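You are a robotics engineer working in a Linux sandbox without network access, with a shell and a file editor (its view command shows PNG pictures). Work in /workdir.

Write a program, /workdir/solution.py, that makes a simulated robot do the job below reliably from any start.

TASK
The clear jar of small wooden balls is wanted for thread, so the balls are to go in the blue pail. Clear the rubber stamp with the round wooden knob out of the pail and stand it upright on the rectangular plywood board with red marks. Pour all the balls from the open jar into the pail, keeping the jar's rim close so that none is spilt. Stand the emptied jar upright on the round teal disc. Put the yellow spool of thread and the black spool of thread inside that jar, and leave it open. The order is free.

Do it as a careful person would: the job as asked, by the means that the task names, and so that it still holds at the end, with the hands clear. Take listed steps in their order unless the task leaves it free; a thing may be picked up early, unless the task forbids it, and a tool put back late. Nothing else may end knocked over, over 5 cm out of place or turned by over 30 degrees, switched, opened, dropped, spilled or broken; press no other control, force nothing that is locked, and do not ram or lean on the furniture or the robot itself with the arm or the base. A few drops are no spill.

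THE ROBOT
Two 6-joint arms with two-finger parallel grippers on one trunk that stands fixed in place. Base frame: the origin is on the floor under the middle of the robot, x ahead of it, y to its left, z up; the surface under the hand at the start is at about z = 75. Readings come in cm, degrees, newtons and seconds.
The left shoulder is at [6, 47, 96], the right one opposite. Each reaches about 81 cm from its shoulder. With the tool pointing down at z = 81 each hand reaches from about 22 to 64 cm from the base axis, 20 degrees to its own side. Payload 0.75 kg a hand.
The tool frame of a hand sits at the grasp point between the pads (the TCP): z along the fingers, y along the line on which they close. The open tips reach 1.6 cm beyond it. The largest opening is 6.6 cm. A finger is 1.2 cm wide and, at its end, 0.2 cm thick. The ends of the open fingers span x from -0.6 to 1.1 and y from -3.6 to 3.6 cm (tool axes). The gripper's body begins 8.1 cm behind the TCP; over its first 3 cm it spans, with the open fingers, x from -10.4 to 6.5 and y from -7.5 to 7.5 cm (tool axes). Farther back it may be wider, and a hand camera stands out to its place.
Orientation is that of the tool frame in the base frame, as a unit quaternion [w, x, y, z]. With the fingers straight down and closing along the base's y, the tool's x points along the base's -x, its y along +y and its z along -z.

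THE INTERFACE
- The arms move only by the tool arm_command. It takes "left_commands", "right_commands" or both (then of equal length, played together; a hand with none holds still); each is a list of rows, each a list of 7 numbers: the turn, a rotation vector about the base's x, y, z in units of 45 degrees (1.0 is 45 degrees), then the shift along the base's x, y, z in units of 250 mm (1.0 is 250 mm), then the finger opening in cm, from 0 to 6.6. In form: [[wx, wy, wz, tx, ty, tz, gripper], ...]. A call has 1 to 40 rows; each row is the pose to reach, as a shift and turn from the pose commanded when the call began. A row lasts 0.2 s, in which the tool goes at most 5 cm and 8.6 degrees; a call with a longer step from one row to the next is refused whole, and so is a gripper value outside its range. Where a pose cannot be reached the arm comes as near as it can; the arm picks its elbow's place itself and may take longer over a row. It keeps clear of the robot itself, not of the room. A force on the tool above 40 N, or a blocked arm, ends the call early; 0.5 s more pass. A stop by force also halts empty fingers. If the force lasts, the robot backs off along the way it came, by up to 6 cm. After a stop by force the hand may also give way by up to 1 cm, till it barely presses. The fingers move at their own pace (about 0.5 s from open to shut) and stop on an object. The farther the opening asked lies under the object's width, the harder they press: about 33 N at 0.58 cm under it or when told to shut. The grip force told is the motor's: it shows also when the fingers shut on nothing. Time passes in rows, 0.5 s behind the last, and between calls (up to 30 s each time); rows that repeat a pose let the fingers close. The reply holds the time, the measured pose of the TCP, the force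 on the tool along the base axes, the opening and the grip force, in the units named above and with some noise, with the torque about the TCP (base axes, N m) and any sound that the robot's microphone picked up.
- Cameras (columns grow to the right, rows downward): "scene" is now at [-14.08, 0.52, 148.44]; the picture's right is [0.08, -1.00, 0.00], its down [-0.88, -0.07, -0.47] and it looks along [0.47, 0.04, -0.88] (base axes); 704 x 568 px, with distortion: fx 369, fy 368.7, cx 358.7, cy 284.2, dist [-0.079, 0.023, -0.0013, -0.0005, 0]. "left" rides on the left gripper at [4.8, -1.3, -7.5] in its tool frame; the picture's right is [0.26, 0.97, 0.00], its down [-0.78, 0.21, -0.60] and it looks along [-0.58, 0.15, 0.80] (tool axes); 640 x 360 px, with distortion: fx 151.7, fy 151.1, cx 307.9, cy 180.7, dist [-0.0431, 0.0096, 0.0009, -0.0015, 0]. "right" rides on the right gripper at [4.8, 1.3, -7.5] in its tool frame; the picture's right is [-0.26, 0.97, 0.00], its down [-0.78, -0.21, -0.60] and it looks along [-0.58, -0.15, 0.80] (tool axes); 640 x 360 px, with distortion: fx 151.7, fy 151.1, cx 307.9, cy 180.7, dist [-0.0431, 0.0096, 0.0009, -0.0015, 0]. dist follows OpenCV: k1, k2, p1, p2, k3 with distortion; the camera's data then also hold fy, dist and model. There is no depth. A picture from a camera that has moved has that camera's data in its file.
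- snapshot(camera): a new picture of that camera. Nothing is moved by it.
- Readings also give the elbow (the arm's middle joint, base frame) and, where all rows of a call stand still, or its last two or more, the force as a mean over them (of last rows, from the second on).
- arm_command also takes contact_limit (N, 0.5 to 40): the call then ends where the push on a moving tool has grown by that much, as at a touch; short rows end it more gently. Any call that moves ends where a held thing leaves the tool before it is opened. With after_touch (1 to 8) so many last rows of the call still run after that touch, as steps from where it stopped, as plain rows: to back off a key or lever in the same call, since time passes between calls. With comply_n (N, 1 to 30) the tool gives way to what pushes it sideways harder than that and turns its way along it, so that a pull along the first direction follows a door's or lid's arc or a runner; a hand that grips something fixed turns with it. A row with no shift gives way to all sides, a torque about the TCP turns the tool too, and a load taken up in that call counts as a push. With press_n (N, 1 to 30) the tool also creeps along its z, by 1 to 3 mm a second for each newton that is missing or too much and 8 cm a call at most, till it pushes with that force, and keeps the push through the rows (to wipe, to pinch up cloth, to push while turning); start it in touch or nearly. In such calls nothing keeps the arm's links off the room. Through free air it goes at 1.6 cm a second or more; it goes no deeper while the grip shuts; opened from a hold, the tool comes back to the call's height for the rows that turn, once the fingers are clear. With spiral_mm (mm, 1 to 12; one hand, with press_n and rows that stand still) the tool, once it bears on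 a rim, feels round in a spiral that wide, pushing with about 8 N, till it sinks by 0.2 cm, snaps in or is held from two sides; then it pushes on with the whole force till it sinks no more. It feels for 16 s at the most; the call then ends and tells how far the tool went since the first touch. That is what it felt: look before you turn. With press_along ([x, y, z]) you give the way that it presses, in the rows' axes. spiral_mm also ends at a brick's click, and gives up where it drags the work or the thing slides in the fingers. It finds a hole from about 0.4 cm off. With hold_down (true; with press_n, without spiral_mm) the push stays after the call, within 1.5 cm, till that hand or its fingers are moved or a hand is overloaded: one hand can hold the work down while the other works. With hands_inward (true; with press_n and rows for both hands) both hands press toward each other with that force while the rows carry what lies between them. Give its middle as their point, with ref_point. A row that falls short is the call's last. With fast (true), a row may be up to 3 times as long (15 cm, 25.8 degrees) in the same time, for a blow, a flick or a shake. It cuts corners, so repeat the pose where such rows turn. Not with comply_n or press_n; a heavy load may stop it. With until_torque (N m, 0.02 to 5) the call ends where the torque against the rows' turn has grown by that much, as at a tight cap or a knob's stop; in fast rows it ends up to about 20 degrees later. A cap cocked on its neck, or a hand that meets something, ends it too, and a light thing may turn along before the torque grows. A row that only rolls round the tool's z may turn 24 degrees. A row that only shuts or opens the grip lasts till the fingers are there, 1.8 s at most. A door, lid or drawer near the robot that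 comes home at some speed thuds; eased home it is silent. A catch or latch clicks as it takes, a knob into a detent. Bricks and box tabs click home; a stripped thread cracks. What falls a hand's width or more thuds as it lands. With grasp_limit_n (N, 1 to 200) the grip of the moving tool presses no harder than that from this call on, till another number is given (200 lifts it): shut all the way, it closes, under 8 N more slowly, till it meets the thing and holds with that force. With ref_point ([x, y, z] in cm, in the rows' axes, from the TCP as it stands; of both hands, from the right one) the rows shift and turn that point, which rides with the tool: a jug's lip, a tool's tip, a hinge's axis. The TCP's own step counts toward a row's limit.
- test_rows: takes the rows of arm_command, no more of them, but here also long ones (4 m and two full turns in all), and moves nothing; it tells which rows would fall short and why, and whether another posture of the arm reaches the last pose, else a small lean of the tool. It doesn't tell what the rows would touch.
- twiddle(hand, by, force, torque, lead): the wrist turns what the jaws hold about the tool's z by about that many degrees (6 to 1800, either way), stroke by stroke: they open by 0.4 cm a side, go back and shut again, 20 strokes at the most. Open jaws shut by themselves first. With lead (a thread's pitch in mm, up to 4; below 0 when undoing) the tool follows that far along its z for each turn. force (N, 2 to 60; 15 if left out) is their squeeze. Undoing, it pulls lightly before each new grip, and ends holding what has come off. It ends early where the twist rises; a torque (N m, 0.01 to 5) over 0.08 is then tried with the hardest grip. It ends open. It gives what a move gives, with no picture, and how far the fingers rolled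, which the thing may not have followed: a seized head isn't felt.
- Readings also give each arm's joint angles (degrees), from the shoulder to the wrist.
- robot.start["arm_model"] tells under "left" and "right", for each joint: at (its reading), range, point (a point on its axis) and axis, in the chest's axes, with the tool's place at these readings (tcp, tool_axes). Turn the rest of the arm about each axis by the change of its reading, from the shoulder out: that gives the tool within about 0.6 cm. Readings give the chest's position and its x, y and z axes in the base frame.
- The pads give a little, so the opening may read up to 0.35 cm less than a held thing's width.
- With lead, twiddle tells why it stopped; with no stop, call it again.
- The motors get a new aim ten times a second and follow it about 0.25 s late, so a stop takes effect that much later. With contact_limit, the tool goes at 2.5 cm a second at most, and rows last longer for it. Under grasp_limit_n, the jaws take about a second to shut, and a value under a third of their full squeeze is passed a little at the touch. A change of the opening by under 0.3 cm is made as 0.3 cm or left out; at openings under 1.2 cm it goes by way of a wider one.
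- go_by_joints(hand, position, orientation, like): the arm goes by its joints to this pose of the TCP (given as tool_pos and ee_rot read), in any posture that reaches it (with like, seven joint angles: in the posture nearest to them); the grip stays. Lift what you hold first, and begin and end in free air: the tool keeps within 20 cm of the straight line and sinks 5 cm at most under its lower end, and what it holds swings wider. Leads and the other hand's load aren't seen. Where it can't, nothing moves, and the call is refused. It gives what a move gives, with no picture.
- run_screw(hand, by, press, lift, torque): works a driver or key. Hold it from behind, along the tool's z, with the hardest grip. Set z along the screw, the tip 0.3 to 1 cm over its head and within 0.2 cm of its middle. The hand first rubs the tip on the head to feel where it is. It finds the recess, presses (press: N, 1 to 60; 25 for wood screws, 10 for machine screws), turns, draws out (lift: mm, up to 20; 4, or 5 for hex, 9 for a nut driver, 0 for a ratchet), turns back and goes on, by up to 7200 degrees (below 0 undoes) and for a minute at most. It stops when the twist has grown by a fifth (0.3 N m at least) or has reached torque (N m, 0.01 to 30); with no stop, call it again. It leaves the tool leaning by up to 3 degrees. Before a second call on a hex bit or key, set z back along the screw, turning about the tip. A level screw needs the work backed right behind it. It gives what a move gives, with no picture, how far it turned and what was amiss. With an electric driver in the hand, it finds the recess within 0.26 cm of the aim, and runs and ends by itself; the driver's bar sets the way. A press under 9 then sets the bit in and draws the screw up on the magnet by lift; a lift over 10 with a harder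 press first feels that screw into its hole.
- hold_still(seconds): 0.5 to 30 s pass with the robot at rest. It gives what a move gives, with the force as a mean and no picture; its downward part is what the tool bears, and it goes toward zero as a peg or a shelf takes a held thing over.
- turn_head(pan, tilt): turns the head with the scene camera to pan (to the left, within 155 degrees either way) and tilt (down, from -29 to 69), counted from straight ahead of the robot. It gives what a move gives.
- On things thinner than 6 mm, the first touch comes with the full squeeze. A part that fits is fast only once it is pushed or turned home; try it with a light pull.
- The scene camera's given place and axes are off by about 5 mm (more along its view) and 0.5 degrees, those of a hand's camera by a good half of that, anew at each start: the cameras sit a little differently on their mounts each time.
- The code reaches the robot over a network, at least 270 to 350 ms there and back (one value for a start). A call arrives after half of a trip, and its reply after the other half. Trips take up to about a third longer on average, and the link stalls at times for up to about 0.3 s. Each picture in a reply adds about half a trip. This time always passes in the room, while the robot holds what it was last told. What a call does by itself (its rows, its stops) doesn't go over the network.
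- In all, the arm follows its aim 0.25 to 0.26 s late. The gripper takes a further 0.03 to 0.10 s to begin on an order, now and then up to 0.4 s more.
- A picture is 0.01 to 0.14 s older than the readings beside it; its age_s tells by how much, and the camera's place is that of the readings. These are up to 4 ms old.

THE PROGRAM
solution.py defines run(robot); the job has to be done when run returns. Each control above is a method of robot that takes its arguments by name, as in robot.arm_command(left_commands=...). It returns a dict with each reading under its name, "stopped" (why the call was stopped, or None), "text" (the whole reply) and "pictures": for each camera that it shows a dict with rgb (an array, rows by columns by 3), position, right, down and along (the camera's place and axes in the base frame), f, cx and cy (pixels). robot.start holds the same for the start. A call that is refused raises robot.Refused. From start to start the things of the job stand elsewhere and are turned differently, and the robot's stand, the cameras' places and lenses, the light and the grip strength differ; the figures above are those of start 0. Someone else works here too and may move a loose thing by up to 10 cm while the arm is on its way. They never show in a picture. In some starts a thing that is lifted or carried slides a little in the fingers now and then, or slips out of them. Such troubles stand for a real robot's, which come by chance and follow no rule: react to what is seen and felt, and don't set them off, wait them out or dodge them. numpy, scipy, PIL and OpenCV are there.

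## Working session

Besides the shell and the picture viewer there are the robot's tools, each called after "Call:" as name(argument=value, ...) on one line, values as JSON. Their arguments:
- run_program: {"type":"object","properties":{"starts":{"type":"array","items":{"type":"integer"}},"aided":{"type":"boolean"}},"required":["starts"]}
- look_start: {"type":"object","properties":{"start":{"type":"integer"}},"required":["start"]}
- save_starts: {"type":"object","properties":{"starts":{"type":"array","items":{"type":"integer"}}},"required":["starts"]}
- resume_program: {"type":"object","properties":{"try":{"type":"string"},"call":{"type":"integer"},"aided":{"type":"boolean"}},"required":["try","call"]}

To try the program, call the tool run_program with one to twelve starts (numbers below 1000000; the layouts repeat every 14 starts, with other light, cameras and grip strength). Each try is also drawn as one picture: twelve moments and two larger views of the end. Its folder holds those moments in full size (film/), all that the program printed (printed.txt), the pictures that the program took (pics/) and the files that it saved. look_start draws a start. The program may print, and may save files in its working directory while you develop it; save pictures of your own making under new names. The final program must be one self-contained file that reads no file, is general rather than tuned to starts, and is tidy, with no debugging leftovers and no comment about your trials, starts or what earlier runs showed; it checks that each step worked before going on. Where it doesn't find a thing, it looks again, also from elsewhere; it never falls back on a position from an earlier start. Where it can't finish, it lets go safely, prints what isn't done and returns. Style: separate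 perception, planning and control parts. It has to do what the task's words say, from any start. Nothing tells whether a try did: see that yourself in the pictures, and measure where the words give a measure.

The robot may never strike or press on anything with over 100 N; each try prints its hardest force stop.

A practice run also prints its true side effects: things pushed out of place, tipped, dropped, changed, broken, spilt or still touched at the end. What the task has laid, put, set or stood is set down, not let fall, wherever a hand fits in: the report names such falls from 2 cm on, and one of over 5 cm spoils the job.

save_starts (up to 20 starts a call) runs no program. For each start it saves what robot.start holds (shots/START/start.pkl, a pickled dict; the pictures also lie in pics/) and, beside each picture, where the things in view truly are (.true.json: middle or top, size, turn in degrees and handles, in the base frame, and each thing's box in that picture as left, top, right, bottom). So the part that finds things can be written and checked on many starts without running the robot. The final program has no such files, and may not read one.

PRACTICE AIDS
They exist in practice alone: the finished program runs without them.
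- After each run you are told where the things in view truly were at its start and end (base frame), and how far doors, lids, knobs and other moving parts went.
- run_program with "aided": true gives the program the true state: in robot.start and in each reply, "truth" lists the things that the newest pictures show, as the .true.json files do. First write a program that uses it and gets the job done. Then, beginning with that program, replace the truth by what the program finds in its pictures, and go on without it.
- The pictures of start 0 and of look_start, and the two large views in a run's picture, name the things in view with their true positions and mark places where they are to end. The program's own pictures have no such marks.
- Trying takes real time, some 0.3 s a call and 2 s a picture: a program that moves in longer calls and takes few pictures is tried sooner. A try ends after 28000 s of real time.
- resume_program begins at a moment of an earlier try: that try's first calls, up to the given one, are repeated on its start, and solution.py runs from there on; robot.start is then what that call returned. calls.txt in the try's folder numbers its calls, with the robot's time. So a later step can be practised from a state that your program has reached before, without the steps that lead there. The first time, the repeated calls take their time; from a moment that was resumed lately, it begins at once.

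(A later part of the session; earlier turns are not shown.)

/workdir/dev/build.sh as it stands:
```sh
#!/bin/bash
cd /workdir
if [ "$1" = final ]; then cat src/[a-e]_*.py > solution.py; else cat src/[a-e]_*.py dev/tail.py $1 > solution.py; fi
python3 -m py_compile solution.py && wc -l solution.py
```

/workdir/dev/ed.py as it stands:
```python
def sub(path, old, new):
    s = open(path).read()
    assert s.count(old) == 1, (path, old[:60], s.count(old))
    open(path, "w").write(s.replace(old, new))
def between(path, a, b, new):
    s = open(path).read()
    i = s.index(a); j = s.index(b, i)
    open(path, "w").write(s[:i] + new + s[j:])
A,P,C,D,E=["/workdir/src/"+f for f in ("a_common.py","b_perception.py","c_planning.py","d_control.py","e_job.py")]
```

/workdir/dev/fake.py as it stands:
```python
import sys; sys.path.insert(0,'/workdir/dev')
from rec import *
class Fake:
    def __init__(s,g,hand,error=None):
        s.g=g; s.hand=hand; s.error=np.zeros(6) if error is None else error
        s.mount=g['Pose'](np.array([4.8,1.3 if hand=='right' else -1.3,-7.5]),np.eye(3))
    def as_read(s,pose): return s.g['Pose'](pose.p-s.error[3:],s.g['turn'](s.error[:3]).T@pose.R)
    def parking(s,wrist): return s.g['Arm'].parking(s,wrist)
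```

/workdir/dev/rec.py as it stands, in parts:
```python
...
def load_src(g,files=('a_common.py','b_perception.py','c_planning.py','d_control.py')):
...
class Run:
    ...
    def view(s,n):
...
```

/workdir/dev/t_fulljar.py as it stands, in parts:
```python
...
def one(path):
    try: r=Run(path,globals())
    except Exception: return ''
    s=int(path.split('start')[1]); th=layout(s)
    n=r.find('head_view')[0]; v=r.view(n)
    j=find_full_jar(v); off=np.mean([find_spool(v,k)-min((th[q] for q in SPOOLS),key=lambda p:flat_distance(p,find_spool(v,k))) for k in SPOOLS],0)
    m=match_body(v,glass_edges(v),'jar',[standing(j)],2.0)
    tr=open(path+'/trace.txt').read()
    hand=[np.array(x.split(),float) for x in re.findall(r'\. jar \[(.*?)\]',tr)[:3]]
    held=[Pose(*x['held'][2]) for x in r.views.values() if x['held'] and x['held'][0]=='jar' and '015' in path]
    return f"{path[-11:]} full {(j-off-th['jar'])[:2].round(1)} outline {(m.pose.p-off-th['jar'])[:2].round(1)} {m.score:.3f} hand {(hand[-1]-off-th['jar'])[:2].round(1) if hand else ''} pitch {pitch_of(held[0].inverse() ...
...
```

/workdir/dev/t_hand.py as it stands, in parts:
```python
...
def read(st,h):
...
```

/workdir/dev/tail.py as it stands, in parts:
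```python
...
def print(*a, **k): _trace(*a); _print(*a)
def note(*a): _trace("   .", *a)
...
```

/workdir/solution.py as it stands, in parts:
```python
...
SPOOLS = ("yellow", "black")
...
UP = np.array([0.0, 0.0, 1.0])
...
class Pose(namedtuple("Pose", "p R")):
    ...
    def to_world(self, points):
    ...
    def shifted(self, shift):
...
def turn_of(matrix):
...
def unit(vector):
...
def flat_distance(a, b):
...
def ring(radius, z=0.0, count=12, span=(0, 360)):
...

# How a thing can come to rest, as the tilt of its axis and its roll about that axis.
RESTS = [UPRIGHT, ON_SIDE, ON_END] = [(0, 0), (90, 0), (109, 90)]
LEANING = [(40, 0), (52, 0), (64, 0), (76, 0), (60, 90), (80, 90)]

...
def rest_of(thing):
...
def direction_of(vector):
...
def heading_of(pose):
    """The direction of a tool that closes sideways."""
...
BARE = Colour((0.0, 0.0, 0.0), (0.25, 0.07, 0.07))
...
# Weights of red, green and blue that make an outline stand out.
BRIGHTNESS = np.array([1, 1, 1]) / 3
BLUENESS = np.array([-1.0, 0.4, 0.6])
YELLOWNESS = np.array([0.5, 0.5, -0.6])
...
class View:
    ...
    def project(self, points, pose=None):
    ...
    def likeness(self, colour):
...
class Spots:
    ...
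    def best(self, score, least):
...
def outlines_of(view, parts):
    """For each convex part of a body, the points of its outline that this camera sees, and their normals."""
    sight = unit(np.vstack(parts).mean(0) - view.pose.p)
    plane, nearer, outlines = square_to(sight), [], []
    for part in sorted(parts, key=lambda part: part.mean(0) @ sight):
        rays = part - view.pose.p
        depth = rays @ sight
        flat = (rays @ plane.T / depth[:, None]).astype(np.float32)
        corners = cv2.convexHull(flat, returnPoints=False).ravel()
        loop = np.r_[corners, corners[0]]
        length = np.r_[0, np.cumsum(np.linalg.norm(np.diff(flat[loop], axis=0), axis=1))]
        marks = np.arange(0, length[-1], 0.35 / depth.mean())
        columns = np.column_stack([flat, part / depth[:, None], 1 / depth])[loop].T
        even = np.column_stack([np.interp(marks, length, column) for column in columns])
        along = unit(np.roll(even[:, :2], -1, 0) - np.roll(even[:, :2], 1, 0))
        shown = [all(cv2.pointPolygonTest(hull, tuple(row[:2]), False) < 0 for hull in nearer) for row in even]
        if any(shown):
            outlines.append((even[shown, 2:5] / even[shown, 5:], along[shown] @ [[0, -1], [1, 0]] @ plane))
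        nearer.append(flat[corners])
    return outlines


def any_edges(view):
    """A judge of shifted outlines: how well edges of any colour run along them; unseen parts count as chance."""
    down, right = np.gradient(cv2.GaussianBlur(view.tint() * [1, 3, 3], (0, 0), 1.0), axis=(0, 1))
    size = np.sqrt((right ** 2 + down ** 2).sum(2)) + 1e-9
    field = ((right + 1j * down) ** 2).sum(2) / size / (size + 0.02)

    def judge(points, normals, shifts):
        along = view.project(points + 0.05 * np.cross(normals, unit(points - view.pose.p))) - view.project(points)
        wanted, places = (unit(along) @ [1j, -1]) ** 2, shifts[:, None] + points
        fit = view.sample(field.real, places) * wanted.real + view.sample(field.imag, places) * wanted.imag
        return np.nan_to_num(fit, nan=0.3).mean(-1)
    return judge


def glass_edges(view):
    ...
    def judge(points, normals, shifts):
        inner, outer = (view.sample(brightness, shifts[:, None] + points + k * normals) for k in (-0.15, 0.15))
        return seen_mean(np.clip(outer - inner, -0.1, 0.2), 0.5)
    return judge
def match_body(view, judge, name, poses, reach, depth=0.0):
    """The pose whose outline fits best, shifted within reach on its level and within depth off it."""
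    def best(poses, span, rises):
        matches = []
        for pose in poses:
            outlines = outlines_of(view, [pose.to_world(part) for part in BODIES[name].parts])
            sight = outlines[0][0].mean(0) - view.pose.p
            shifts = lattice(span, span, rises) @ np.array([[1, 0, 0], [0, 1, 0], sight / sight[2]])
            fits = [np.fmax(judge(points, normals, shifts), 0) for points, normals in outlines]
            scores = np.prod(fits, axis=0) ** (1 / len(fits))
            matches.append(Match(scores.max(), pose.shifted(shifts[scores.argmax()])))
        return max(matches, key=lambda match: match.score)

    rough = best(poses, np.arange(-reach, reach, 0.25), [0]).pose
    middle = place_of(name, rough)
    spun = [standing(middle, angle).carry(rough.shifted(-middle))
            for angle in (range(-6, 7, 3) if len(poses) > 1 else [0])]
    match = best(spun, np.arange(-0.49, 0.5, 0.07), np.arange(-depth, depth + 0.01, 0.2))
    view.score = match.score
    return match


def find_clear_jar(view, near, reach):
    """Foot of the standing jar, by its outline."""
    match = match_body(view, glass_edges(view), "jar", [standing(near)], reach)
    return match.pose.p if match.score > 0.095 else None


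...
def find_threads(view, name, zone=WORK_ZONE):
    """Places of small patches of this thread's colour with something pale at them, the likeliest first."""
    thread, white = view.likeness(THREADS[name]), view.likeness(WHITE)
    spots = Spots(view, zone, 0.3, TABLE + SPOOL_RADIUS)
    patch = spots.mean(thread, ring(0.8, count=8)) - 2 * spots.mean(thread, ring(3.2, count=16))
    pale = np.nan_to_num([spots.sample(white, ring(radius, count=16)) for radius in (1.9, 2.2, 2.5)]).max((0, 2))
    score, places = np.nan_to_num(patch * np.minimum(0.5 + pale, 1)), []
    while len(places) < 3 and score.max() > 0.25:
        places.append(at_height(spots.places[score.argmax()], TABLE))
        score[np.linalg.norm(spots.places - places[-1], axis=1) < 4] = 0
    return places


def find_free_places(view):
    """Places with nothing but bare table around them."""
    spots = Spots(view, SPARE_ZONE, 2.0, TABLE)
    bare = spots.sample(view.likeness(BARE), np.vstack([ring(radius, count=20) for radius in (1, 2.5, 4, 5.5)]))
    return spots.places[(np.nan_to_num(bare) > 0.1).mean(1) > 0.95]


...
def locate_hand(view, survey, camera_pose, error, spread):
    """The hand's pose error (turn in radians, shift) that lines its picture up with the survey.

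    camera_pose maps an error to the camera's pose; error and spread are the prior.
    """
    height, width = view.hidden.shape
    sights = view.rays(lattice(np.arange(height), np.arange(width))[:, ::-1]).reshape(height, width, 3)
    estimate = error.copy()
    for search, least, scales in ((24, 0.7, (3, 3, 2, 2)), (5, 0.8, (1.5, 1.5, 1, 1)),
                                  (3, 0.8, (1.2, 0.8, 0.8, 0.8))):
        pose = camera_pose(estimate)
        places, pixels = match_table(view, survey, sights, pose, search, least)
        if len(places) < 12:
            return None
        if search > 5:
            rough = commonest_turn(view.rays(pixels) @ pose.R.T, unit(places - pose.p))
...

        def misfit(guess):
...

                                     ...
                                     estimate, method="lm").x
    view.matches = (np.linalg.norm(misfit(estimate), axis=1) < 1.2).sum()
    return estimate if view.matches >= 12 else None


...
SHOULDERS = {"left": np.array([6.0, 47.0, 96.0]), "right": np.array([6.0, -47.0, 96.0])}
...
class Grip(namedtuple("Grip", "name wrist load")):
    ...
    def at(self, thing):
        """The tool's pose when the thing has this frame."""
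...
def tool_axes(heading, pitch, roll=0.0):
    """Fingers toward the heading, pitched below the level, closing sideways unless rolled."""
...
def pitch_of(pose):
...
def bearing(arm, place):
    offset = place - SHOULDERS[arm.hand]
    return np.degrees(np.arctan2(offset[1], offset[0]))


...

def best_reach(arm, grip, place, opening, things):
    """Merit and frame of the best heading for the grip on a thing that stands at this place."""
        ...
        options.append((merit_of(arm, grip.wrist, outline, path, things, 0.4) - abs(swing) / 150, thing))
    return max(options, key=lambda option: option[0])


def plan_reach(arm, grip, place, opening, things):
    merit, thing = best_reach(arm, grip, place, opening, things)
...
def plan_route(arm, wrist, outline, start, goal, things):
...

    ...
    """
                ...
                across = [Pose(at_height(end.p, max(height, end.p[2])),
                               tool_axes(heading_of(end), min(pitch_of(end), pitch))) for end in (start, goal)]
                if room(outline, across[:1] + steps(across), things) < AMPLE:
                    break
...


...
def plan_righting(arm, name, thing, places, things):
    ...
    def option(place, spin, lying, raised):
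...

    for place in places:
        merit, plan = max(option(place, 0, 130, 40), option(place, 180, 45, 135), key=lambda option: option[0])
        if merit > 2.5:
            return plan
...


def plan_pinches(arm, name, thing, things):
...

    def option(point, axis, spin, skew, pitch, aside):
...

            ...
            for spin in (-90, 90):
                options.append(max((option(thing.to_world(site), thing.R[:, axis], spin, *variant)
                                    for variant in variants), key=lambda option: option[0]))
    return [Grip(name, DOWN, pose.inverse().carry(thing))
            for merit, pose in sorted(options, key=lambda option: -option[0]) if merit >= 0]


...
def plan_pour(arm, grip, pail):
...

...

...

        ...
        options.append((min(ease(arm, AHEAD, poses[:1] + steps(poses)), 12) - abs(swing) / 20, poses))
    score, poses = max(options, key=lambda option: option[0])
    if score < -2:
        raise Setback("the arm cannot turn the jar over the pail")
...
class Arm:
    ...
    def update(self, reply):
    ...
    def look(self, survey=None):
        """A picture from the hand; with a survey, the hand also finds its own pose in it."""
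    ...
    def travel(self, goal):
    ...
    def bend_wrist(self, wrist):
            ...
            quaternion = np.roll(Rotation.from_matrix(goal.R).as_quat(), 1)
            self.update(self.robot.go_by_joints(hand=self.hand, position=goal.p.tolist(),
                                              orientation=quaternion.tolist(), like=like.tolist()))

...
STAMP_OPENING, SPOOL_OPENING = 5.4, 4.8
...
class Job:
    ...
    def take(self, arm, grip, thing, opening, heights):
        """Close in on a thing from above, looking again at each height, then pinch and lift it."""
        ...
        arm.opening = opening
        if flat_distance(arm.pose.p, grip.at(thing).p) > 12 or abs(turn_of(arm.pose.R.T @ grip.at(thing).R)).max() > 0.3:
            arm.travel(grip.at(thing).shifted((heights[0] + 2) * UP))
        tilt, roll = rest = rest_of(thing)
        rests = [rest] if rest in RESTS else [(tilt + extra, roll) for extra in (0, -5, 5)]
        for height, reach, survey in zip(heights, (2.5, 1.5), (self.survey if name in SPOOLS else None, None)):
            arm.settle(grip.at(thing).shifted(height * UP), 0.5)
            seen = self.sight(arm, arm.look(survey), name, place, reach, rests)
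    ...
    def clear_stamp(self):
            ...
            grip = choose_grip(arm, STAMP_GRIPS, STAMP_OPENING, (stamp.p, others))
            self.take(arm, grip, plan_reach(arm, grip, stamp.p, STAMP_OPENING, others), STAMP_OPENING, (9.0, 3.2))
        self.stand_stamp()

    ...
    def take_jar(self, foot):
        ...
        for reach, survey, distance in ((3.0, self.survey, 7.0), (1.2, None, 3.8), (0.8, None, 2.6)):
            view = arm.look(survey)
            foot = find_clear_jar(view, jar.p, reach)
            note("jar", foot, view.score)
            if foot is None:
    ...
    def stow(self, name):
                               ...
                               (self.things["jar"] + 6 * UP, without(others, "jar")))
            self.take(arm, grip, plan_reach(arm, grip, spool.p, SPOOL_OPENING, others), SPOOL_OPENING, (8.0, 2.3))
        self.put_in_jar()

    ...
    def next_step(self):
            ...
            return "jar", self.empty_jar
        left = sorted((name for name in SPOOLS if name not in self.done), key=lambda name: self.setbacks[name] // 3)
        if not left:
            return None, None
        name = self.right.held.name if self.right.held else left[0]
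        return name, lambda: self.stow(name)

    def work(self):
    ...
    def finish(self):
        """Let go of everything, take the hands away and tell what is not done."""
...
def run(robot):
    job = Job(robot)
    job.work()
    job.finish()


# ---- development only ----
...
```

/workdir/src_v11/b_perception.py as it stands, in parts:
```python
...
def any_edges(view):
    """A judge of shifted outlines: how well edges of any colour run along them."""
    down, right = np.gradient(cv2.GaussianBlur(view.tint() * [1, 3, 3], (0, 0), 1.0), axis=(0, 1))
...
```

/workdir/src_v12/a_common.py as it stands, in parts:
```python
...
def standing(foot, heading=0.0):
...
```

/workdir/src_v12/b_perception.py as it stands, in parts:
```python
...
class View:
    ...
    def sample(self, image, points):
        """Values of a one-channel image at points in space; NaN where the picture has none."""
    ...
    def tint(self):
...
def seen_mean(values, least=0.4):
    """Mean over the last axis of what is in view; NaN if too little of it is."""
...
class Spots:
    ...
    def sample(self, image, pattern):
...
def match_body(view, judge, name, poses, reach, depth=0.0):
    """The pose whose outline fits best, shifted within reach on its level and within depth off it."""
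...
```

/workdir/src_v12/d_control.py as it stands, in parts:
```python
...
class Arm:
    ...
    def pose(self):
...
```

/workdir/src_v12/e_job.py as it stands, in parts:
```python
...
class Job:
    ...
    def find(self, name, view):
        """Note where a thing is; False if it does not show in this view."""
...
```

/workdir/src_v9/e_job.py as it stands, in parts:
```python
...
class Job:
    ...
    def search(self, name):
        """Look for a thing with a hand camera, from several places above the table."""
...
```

```bash
cd /workdir && grep -n 'take_jar' runs/020_start53/trace.txt | head -8 | cut -c1-170; cat dev/pp.py | head -40; python3 dev/pp.py 1.5 2 020s53:44+46 020s54:$(grep 'take_jar/look' runs/020_start54/trace.txt | head -2 | sed -E 's/#([0-9]+).*/\1/' | paste -sd+)
```

```text
55:#42 t87 empty_jar/take_jar/bend_wrist r go_by_joints -> [ 44.05 -47.06 101.84] F[ 3. -2.  6.] w6.6
56:#43 t92 empty_jar/take_jar/travel r 21 rows d[  5.99  20.33 -14.13] g6.6 -> [ 50.   -26.8   87.72] F[ 5. -0.  4.] w6.6
57:#44 empty_jar/take_jar/look snapshot right
60:#45 t94 empty_jar/take_jar/settle r 3 rows d[-0.06  1.41 -4.41] g6.6 -> [ 49.78 -25.38  83.22] F[ 2. -1.  5.] w6.6
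61:#46 empty_jar/take_jar/look snapshot right
68:#50 t108 empty_jar/take_jar/travel r 21 rows d[  5.69  20.41 -15.17] g6.6 -> [ 49.76 -26.71  88.58] F[3. 0. 5.] w6.6
69:#51 empty_jar/take_jar/look snapshot right
72:#52 t111 empty_jar/take_jar/settle r 4 rows d[ 0.2   1.22 -5.27] g6.6 -> [ 49.56 -25.68  82.94] F[-12.  -2.   7.] w6.6
# pp.py scale cols [crop] run:n ...
import sys; sys.path.insert(0,'/workdir/dev')
from rec import *
import subprocess
crop=[a for a in sys.argv[3:] if ',' in a]; runs={}; fs=[]
for a in sys.argv[3:]:
    if ':' in a:
        r,ns=a.split(':'); 
        if r not in runs: runs[r]=Run('/workdir/runs/'+r.replace('s','_start'),{})
        fs+=[runs[r].files[int(n)]+(':'+crop[0] if crop else '') for n in ns.split('+')]
subprocess.run(['python3','/workdir/dev/mont.py','/tmp/m.png',sys.argv[1],sys.argv[2]]+fs)
```

View /tmp/m.png

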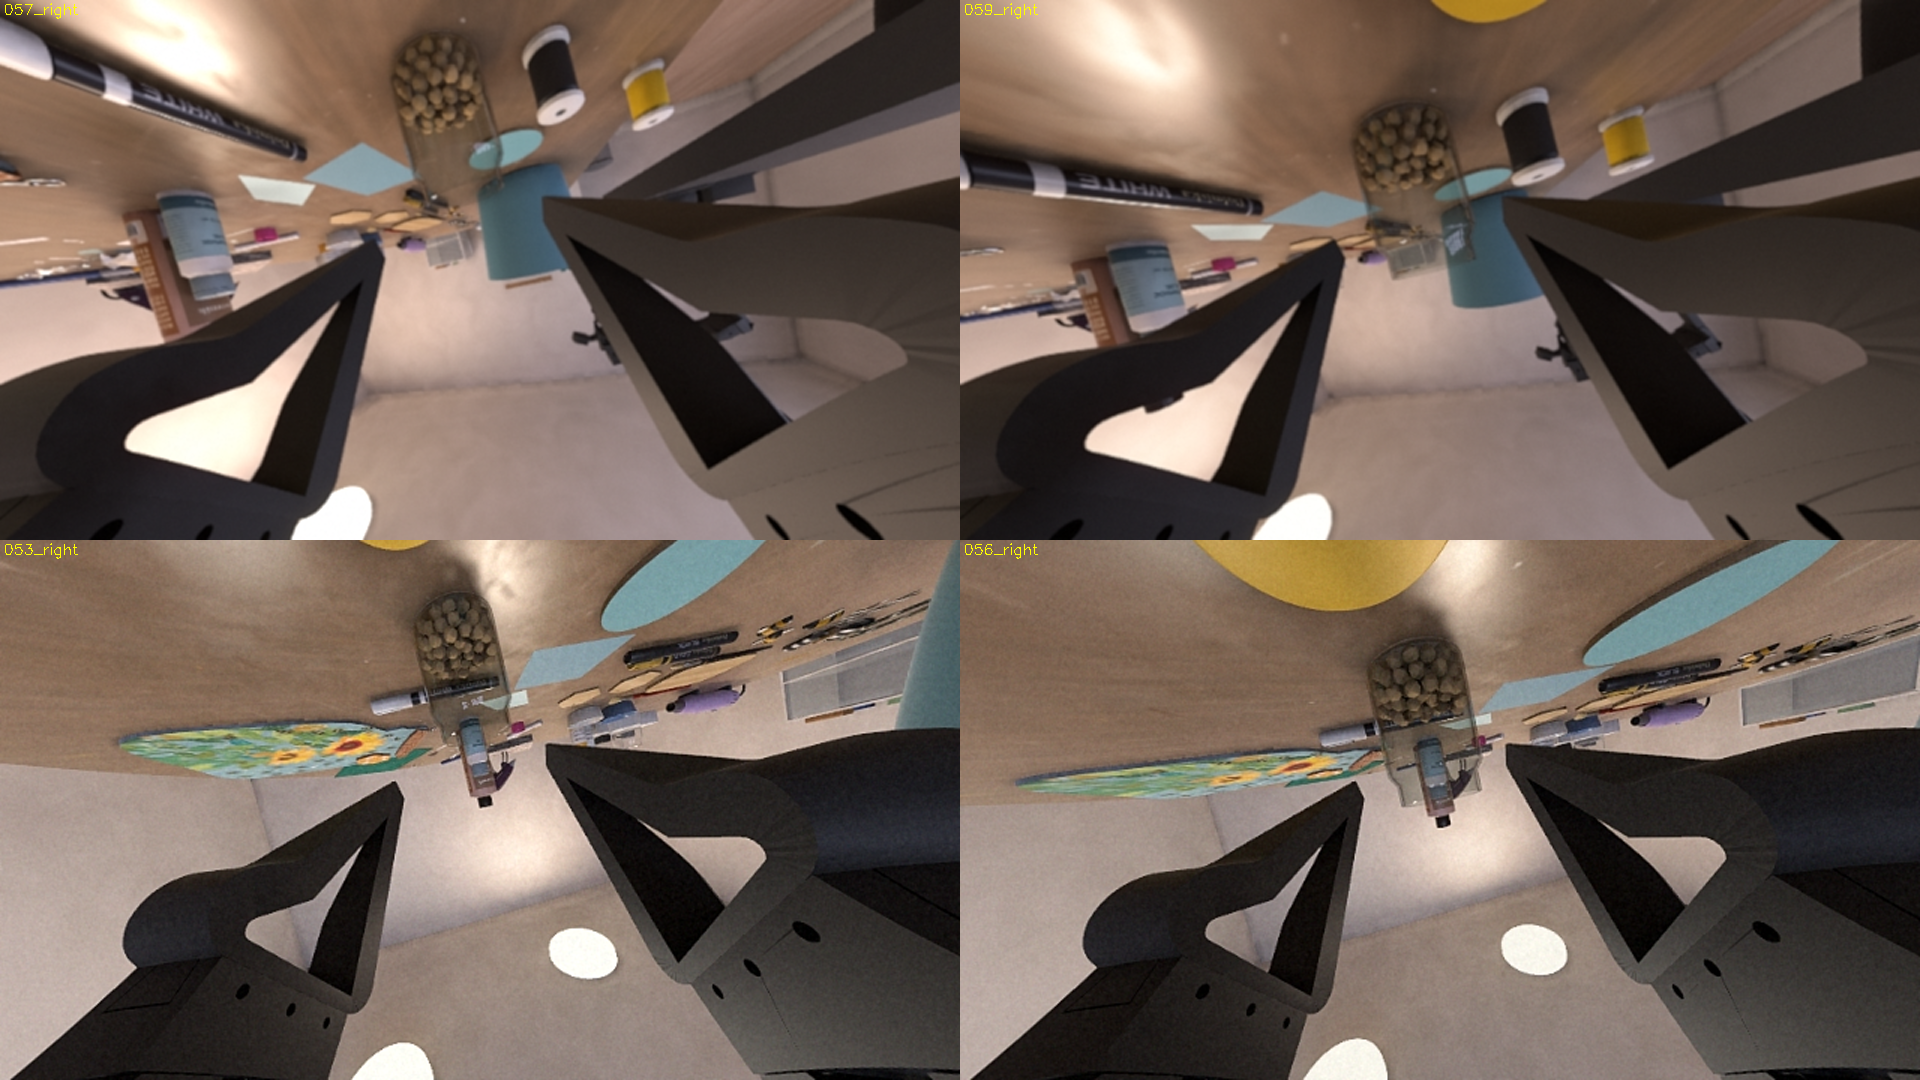

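```bash
cd /workdir && cat > /tmp/t5.py <<'EOF'
import sys; sys.path.insert(0,'/workdir/dev')
from fake import *
load_src(globals())
from multiprocessing import Pool
def judge_k(view,gap):
    brightness = cv2.GaussianBlur(view.tint()[..., 0], (0, 0), 0.5)
    def judge(points, normals, shifts):
        inner, outer = (view.sample(brightness, shifts[:, None] + points + k * normals) for k in (-gap, gap))
        return seen_mean(np.clip(outer - inner, -0.1, 0.2), 0.5)
    return judge
def one(path):
    r=Run(path,globals()); tr=open(path+'/trace.txt').read(); ns=r.find('take_jar/look'); 
    ns=ns if path.endswith('53') else ns[:3]
    out=[]
    for n in ns:
        v=r.view(n); i=tr.index(f'\n#{n} ')
        m=re.search(r"\. jar \[(.*?)\]",tr[i:]); near=np.array(m.group(1).split(),float)
        side=v.tool.R[:,1]*[1,1,0]
        row=[]
        for gap in (0.15,0.22,0.3):
            j=judge_k(v,gap)
            a=match_body(v,j,'jar',[standing(near)],1.5)
            nul=max(match_body(v,j,'jar',[standing(near+k*side)],1.2).score for k in (-7,-4,4,7))
            row+=[a.score,nul,*(a.pose.p-near)[:2]]
        out.append(row)
    return path[-11:],np.array(out)
with Pool(2) as p:
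    res=p.map(one,sorted(glob.glob('/workdir/runs/020_start*'))+sorted(glob.glob('/workdir/runs/016_start*')))
np.set_printoptions(precision=3,suppress=True,linewidth=200)
for n,a in res: print(n,'true min',a[:,0::4].min(0),'null max',a[:,1::4].max(0),'shift',np.abs(a[:,[6,7,10,11]]-a[:,[2,3,2,3]]).max(0).round(2))
EOF
timeout 560 python3 /tmp/t5.py
```

```text
020_start45 true min [0.152 0.155 0.152] null max [0.062 0.07  0.079] shift [0.18 0.18 0.18 0.18]
020_start47 true min [0.156 0.167 0.165] null max [0.079 0.09  0.102] shift [0.5  0.07 0.86 0.18]
020_start48 true min [0.144 0.162 0.168] null max [0.061 0.07  0.077] shift [0.07 0.07 0.14 0.29]
020_start49 true min [0.154 0.166 0.175] null max [0.076 0.085 0.091] shift [0.18 0.07 0.74 0.14]
020_start50 true min [0.131 0.133 0.143] null max [0.05  0.06  0.071] shift [0.1  0.07 0.1  0.14]
020_start51 true min [0.145 0.152 0.154] null max [0.062 0.076 0.097] shift [0.25 0.11 0.5  0.57]
020_start52 true min [0.151 0.166 0.172] null max [0.057 0.067 0.084] shift [0.25 0.07 0.25 0.14]
020_start53 true min [0.086 0.099 0.106] null max [0.075 0.094 0.103] shift [0.82 1.25 1.07 1.92]
020_start54 true min [0.157 0.168 0.176] null max [0.064 0.074 0.081] shift [0.1  0.14 0.71 0.18]
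020_start55 true min [0.146 0.149 0.162] null max [0.061 0.072 0.081] shift [0.14 0.14 0.82 0.14]
020_start56 true min [0.143 0.158 0.162] null max [0.057 0.065 0.066] shift [0.14 0.14 0.18 0.14]
020_start57 true min [0.141 0.152 0.155] null max [0.087 0.091 0.109] shift [0.25 0.18 0.25 0.25]
016_start34 true min [0.142 0.155 0.172] null max [0.065 0.077 0.09 ] shift [0.07 0.21 0.18 0.29]Traceback (most recent call last):
  File "/tmp/t5.py", line 30, in <module>
    for n,a in res: print(n,'true min',a[:,0::4].min(0),'null max',a[:,1::4].max(0),'shift',np.abs(a[:,[6,7,10,11]]-a[:,[2,3,2,3]]).max(0).round(2))
                                       ~^^^^^^^^
IndexError: too many indices for array: array is 1-dimensional, but 2 were indexed
```

```bash
cd /workdir && cat > /tmp/e1.py <<'EOF'
import sys,re; sys.path.insert(0,'/workdir/dev')
from ed import *
for path in (P,C,D,E):
    lines=open(path).read().split('\n')
    keep=[l for l in lines if not re.match(r'\s*(note\(|(self\.)?view\.score\b.* = )',l)]
    open(path,'w').write('\n'.join(keep))
sub(P,'''    view.matches = (np.linalg.norm(misfit(estimate), axis=1) < 1.2).sum()
    return estimate if view.matches >= 12 else None''','''    agreeing = np.linalg.norm(misfit(estimate), axis=1) < 1.2
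    return estimate if agreeing.sum() >= 12 else None''')
sub(P,'''    match = best(spun, np.arange(-0.49, 0.5, 0.07), np.arange(-depth, depth + 0.01, 0.2))
    return match
''','''    return best(spun, np.arange(-0.49, 0.5, 0.07), np.arange(-depth, depth + 0.01, 0.2))
''')
sub(P,'''def find_clear_jar(view, near, reach):''','''def find_clear_jar(view, near, reach, least=0.095):''')
sub(P,'''match.score > 0.095 else None''','''match.score > least else None''')
sub(E,'''            view = arm.look(survey)
            foot = find_clear_jar(view, jar.p, reach)
''','''            foot = find_clear_jar(arm.look(survey), jar.p, reach, least=0.08)
''')
sub(E,'''    job.work()
    job.finish()''','''    try:
        job.work()
    finally:
        job.finish()''')
EOF
python3 /tmp/e1.py; grep -n 'note(\|\.score\b\|matches' src/*.py; dev/build.sh final
python3 - <<'EOF'
import ast,re,collections
src=open('/workdir/solution.py').read(); t=ast.parse(src)
names=collections.Counter(re.findall(r'[A-Za-z_]\w*',src))
defs=set()
for n in ast.walk(t):
    if isinstance(n,(ast.FunctionDef,ast.ClassDef)): defs.add(n.name)
    if isinstance(n,ast.Name) and isinstance(n.ctx,ast.Store): defs.add(n.id)
    if isinstance(n,ast.Attribute) and isinstance(n.ctx,ast.Store): defs.add(n.attr)
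    if isinstance(n,ast.arg): defs.add(n.arg)
    if isinstance(n,(ast.Import,ast.ImportFrom)): defs|={a.asname or a.name for a in n.names}
print([d for d in defs if names[d]<2])
for f in ast.walk(t):
    if isinstance(f,ast.FunctionDef):
        st={n.id for n in ast.walk(f) if isinstance(n,ast.Name) and isinstance(n.ctx,ast.Store)}|{a.arg for a in f.args.args}
        ld={n.id for n in ast.walk(f) if isinstance(n,ast.Name) and isinstance(n.ctx,ast.Load)}
        if st-ld-{'_','self'}: print(f.name,st-ld)
for i,l in enumerate(src.split('\n'),1):
    if len(l)>110: print(i,len(l),l.strip()[:70])
EOF
python3 -m pyflakes solution.py 2>&1 | head
```

```text
src/b_perception.py:343:        matches = []
src/b_perception.py:350:            matches.append(Match(scores.max(), pose.shifted(shifts[scores.argmax()])))
src/b_perception.py:351:        return max(matches, key=lambda match: match.score)
src/b_perception.py:363:    return match.pose.p if match.score > least else None
src/b_perception.py:368:    judge, matches = any_edges(view), []
src/b_perception.py:374:        matches.append(match._replace(score=match.score - 0.03 * (rest not in RESTS)))
src/b_perception.py:375:    match = max(matches, key=lambda match: match.score)
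src/b_perception.py:376:    return match.pose if match.score > (0.46 if name == "stamp" else 0.55) else None
1693 solution.py
['BRIGHTNESS', 'ON_END']
491 111 shown = [all(cv2.pointPolygonTest(hull, tuple(row[:2]), False) < 0 for
499 113 """A judge of shifted outlines: how well edges of any colour run along
505 114 along = view.project(points + 0.05 * np.cross(normals, unit(points - v
517 111 inner, outer = (view.sample(brightness, shifts[:, None] + points + k *
566 113 pale = np.nan_to_num([spots.sample(white, ring(radius, count=16)) for 
577 112 bare = spots.sample(view.likeness(BARE), np.vstack([ring(radius, count
905 111 tool_axes(heading_of(end), min(pitch_of(end), pitch))) for end in (sta
933 111 merit, plan = max(option(place, 0, 130, 40), option(place, 180, 45, 13
1414 121 if flat_distance(arm.pose.p, grip.at(thing).p) > 12 or abs(turn_of(arm
1418 111 for height, reach, survey in zip(heights, (2.5, 1.5), (self.survey if 
1457 114 self.take(arm, grip, plan_reach(arm, grip, stamp.p, STAMP_OPENING, oth
1582 114 self.take(arm, grip, plan_reach(arm, grip, spool.p, SPOOL_OPENING, oth
1633 116 left = sorted((name for name in SPOOLS if name not in self.done), key=
python3.13: No module named pyflakes
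```

```bash
cd /workdir && cat > /tmp/e2.py <<'EOF'
import sys,re; sys.path.insert(0,'/workdir/dev')
from ed import *
sub(P,'BRIGHTNESS = np.array([1, 1, 1]) / 3\n','')
sub(A,'''# How a thing can come to rest, as the tilt of its axis and its roll about that axis.
RESTS = [UPRIGHT, ON_SIDE, ON_END] = [(0, 0), (90, 0), (109, 90)]
''','''# How a thing can come to rest, as the tilt of its axis and its roll about that axis: on a level
# support, or leaning on the pail's wall.
UPRIGHT, ON_SIDE, ON_END = (0, 0), (90, 0), (109, 90)
RESTS = [UPRIGHT, ON_SIDE, ON_END]
''')
sub(P,'''        shown = [all(cv2.pointPolygonTest(hull, tuple(row[:2]), False) < 0 for hull in nearer) for row in even]
''','''        shown = [all(cv2.pointPolygonTest(hull, tuple(row[:2]), False) < 0 for hull in nearer)
                 for row in even]
''')
sub(P,'''"""A judge of shifted outlines: how well edges of any colour run along them; unseen parts count as chance."""''',
'''"""A judge of shifted outlines: how well edges of any colour run along them."""''')
sub(P,'''        along = view.project(points + 0.05 * np.cross(normals, unit(points - view.pose.p))) - view.project(points)
''','''        tangents = np.cross(normals, unit(points - view.pose.p))
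        along = view.project(points + 0.05 * tangents) - view.project(points)
''')
sub(P,'''        inner, outer = (view.sample(brightness, shifts[:, None] + points + k * normals) for k in (-0.15, 0.15))
''','''        places = shifts[:, None] + points
        inner, outer = (view.sample(brightness, places + k * normals) for k in (-0.15, 0.15))
''')
sub(P,'''    pale = np.nan_to_num([spots.sample(white, ring(radius, count=16)) for radius in (1.9, 2.2, 2.5)]).max((0, 2))
''','''    ends = np.vstack([ring(radius, count=16) for radius in (1.9, 2.2, 2.5)])
    pale = np.nan_to_num(spots.sample(white, ends)).max(1)
''')
sub(P,'''    bare = spots.sample(view.likeness(BARE), np.vstack([ring(radius, count=20) for radius in (1, 2.5, 4, 5.5)]))
''','''    patch = np.vstack([ring(radius, count=20) for radius in (1, 2.5, 4, 5.5)])
    bare = spots.sample(view.likeness(BARE), patch)
''')
sub(C,'''                               tool_axes(heading_of(end), min(pitch_of(end), pitch))) for end in (start, goal)]
''','''                               tool_axes(heading_of(end), min(pitch_of(end), pitch)))
                          for end in (start, goal)]
''')
sub(C,'''        merit, plan = max(option(place, 0, 130, 40), option(place, 180, 45, 135), key=lambda option: option[0])
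''','''        merit, plan = best_of([option(place, 0, 130, 40), option(place, 180, 45, 135)])
''')
sub(C,'''    return max(options, key=lambda option: option[0])


def plan_reach''','''    return best_of(options)


def plan_reach''')
sub(C,'''                options.append(max((option(thing.to_world(site), thing.R[:, axis], spin, *variant)
                                    for variant in variants), key=lambda option: option[0]))
''','''                options.append(best_of(option(thing.to_world(site), thing.R[:, axis], spin, *variant)
                                       for variant in variants))
''')
sub(C,'''    score, poses = max(options, key=lambda option: option[0])
''','''    score, poses = best_of(options)
''')
sub(C,'''def best_reach(''','''def best_of(options):
    """The pair of merit and plan with the highest merit."""
    return max(options, key=lambda option: option[0])


def best_reach(''')
sub(E,'''        if flat_distance(arm.pose.p, grip.at(thing).p) > 12 or abs(turn_of(arm.pose.R.T @ grip.at(thing).R)).max() > 0.3:
            arm.travel(grip.at(thing).shifted((heights[0] + 2) * UP))
''','''        goal = grip.at(thing)
        if flat_distance(arm.pose.p, goal.p) > 12 or abs(turn_of(arm.pose.R.T @ goal.R)).max() > 0.3:
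            arm.travel(goal.shifted((heights[0] + 2) * UP))
''')
sub(E,'''        for height, reach, survey in zip(heights, (2.5, 1.5), (self.survey if name in SPOOLS else None, None)):
''','''        surveys = self.survey if name in SPOOLS else None, None
        for height, reach, survey in zip(heights, (2.5, 1.5), surveys):
''')
sub(E,'''            self.take(arm, grip, plan_reach(arm, grip, stamp.p, STAMP_OPENING, others), STAMP_OPENING, (9.0, 3.2))
''','''            stamp = plan_reach(arm, grip, stamp.p, STAMP_OPENING, others)
            self.take(arm, grip, stamp, STAMP_OPENING, (9.0, 3.2))
''')
sub(E,'''            self.take(arm, grip, plan_reach(arm, grip, spool.p, SPOOL_OPENING, others), SPOOL_OPENING, (8.0, 2.3))
''','''            spool = plan_reach(arm, grip, spool.p, SPOOL_OPENING, others)
            self.take(arm, grip, spool, SPOOL_OPENING, (8.0, 2.3))
''')
sub(E,'''        left = sorted((name for name in SPOOLS if name not in self.done), key=lambda name: self.setbacks[name] // 3)
        if not left:
            return None, None
        name = self.right.held.name if self.right.held else left[0]
''','''        spools = [name for name in SPOOLS if name not in self.done]
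        if not spools:
            return None, None
        easier = min(spools, key=lambda name: self.setbacks[name] // 3)
        name = self.right.held.name if self.right.held else easier
''')
sub(D,'''            self.update(self.robot.go_by_joints(hand=self.hand, position=goal.p.tolist(),
                                              orientation=quaternion.tolist(), like=like.tolist()))''','''            self.update(self.robot.go_by_joints(hand=self.hand, position=goal.p.tolist(),
                                                orientation=quaternion.tolist(), like=like.tolist()))''')
sub(C,'''    offset = place - SHOULDERS[arm.hand]
    return np.degrees(np.arctan2(offset[1], offset[0]))
''','''    return direction_of(place - SHOULDERS[arm.hand])
''')
EOF
python3 /tmp/e2.py
cat >> dev/tail.py <<'EOF'
def _wrap(name):
    fn = globals()[name]
    def inner(*a, **k):
        r = fn(*a, **k)
        note(name, *[x for x in a if isinstance(x, str)], (round(float(r.score), 3), r.pose.p, rest_of(r.pose)) if isinstance(r, Match) else r.p if isinstance(r, Pose) else r)
        return r
    globals()[name] = inner
for _n in ("match_body", "find_rim", "ball_area", "thread_area", "find_disc", "range_disc", "fit_board", "find_flange", "find_pail", "find_full_jar", "find_spool"): _wrap(_n)
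EOF
dev/build.sh final; awk 'length>110' solution.py; grep -n 'def find_body' -A12 solution.py; grep -n '^def \|^class ' solution.py | wc -l
```

```text
1709 solution.py
552:def find_body(view, name, near, reach, rests):
553-    """Frame of the stamp or a spool that rests in one of these ways; its size tells how far away it is."""
554-    judge, matches = any_edges(view), []
555-    for rest in rests:
556-        upright_span, tipped_span = (180, 360) if name == "stamp" else (1, 180)
557-        poses = [resting(name, near, heading, rest)
558-                 for heading in range(0, upright_span if rest == UPRIGHT else tipped_span, 12)]
559-        match = match_body(view, judge, name, poses, reach, 1.4)
560-        matches.append(match._replace(score=match.score - 0.03 * (rest not in RESTS)))
561-    match = max(matches, key=lambda match: match.score)
562-    return match.pose if match.score > (0.46 if name == "stamp" else 0.55) else None
563-
564-
84
```

```bash
cd /workdir && rm -rf src_v13 && cp -r src src_v13 && md5sum solution.py && grep -n 'open(\|pickle\|note(\|truth' solution.py
```

```text
32d39fabba13a27c8b8ae811501dc15f  solution.py
```

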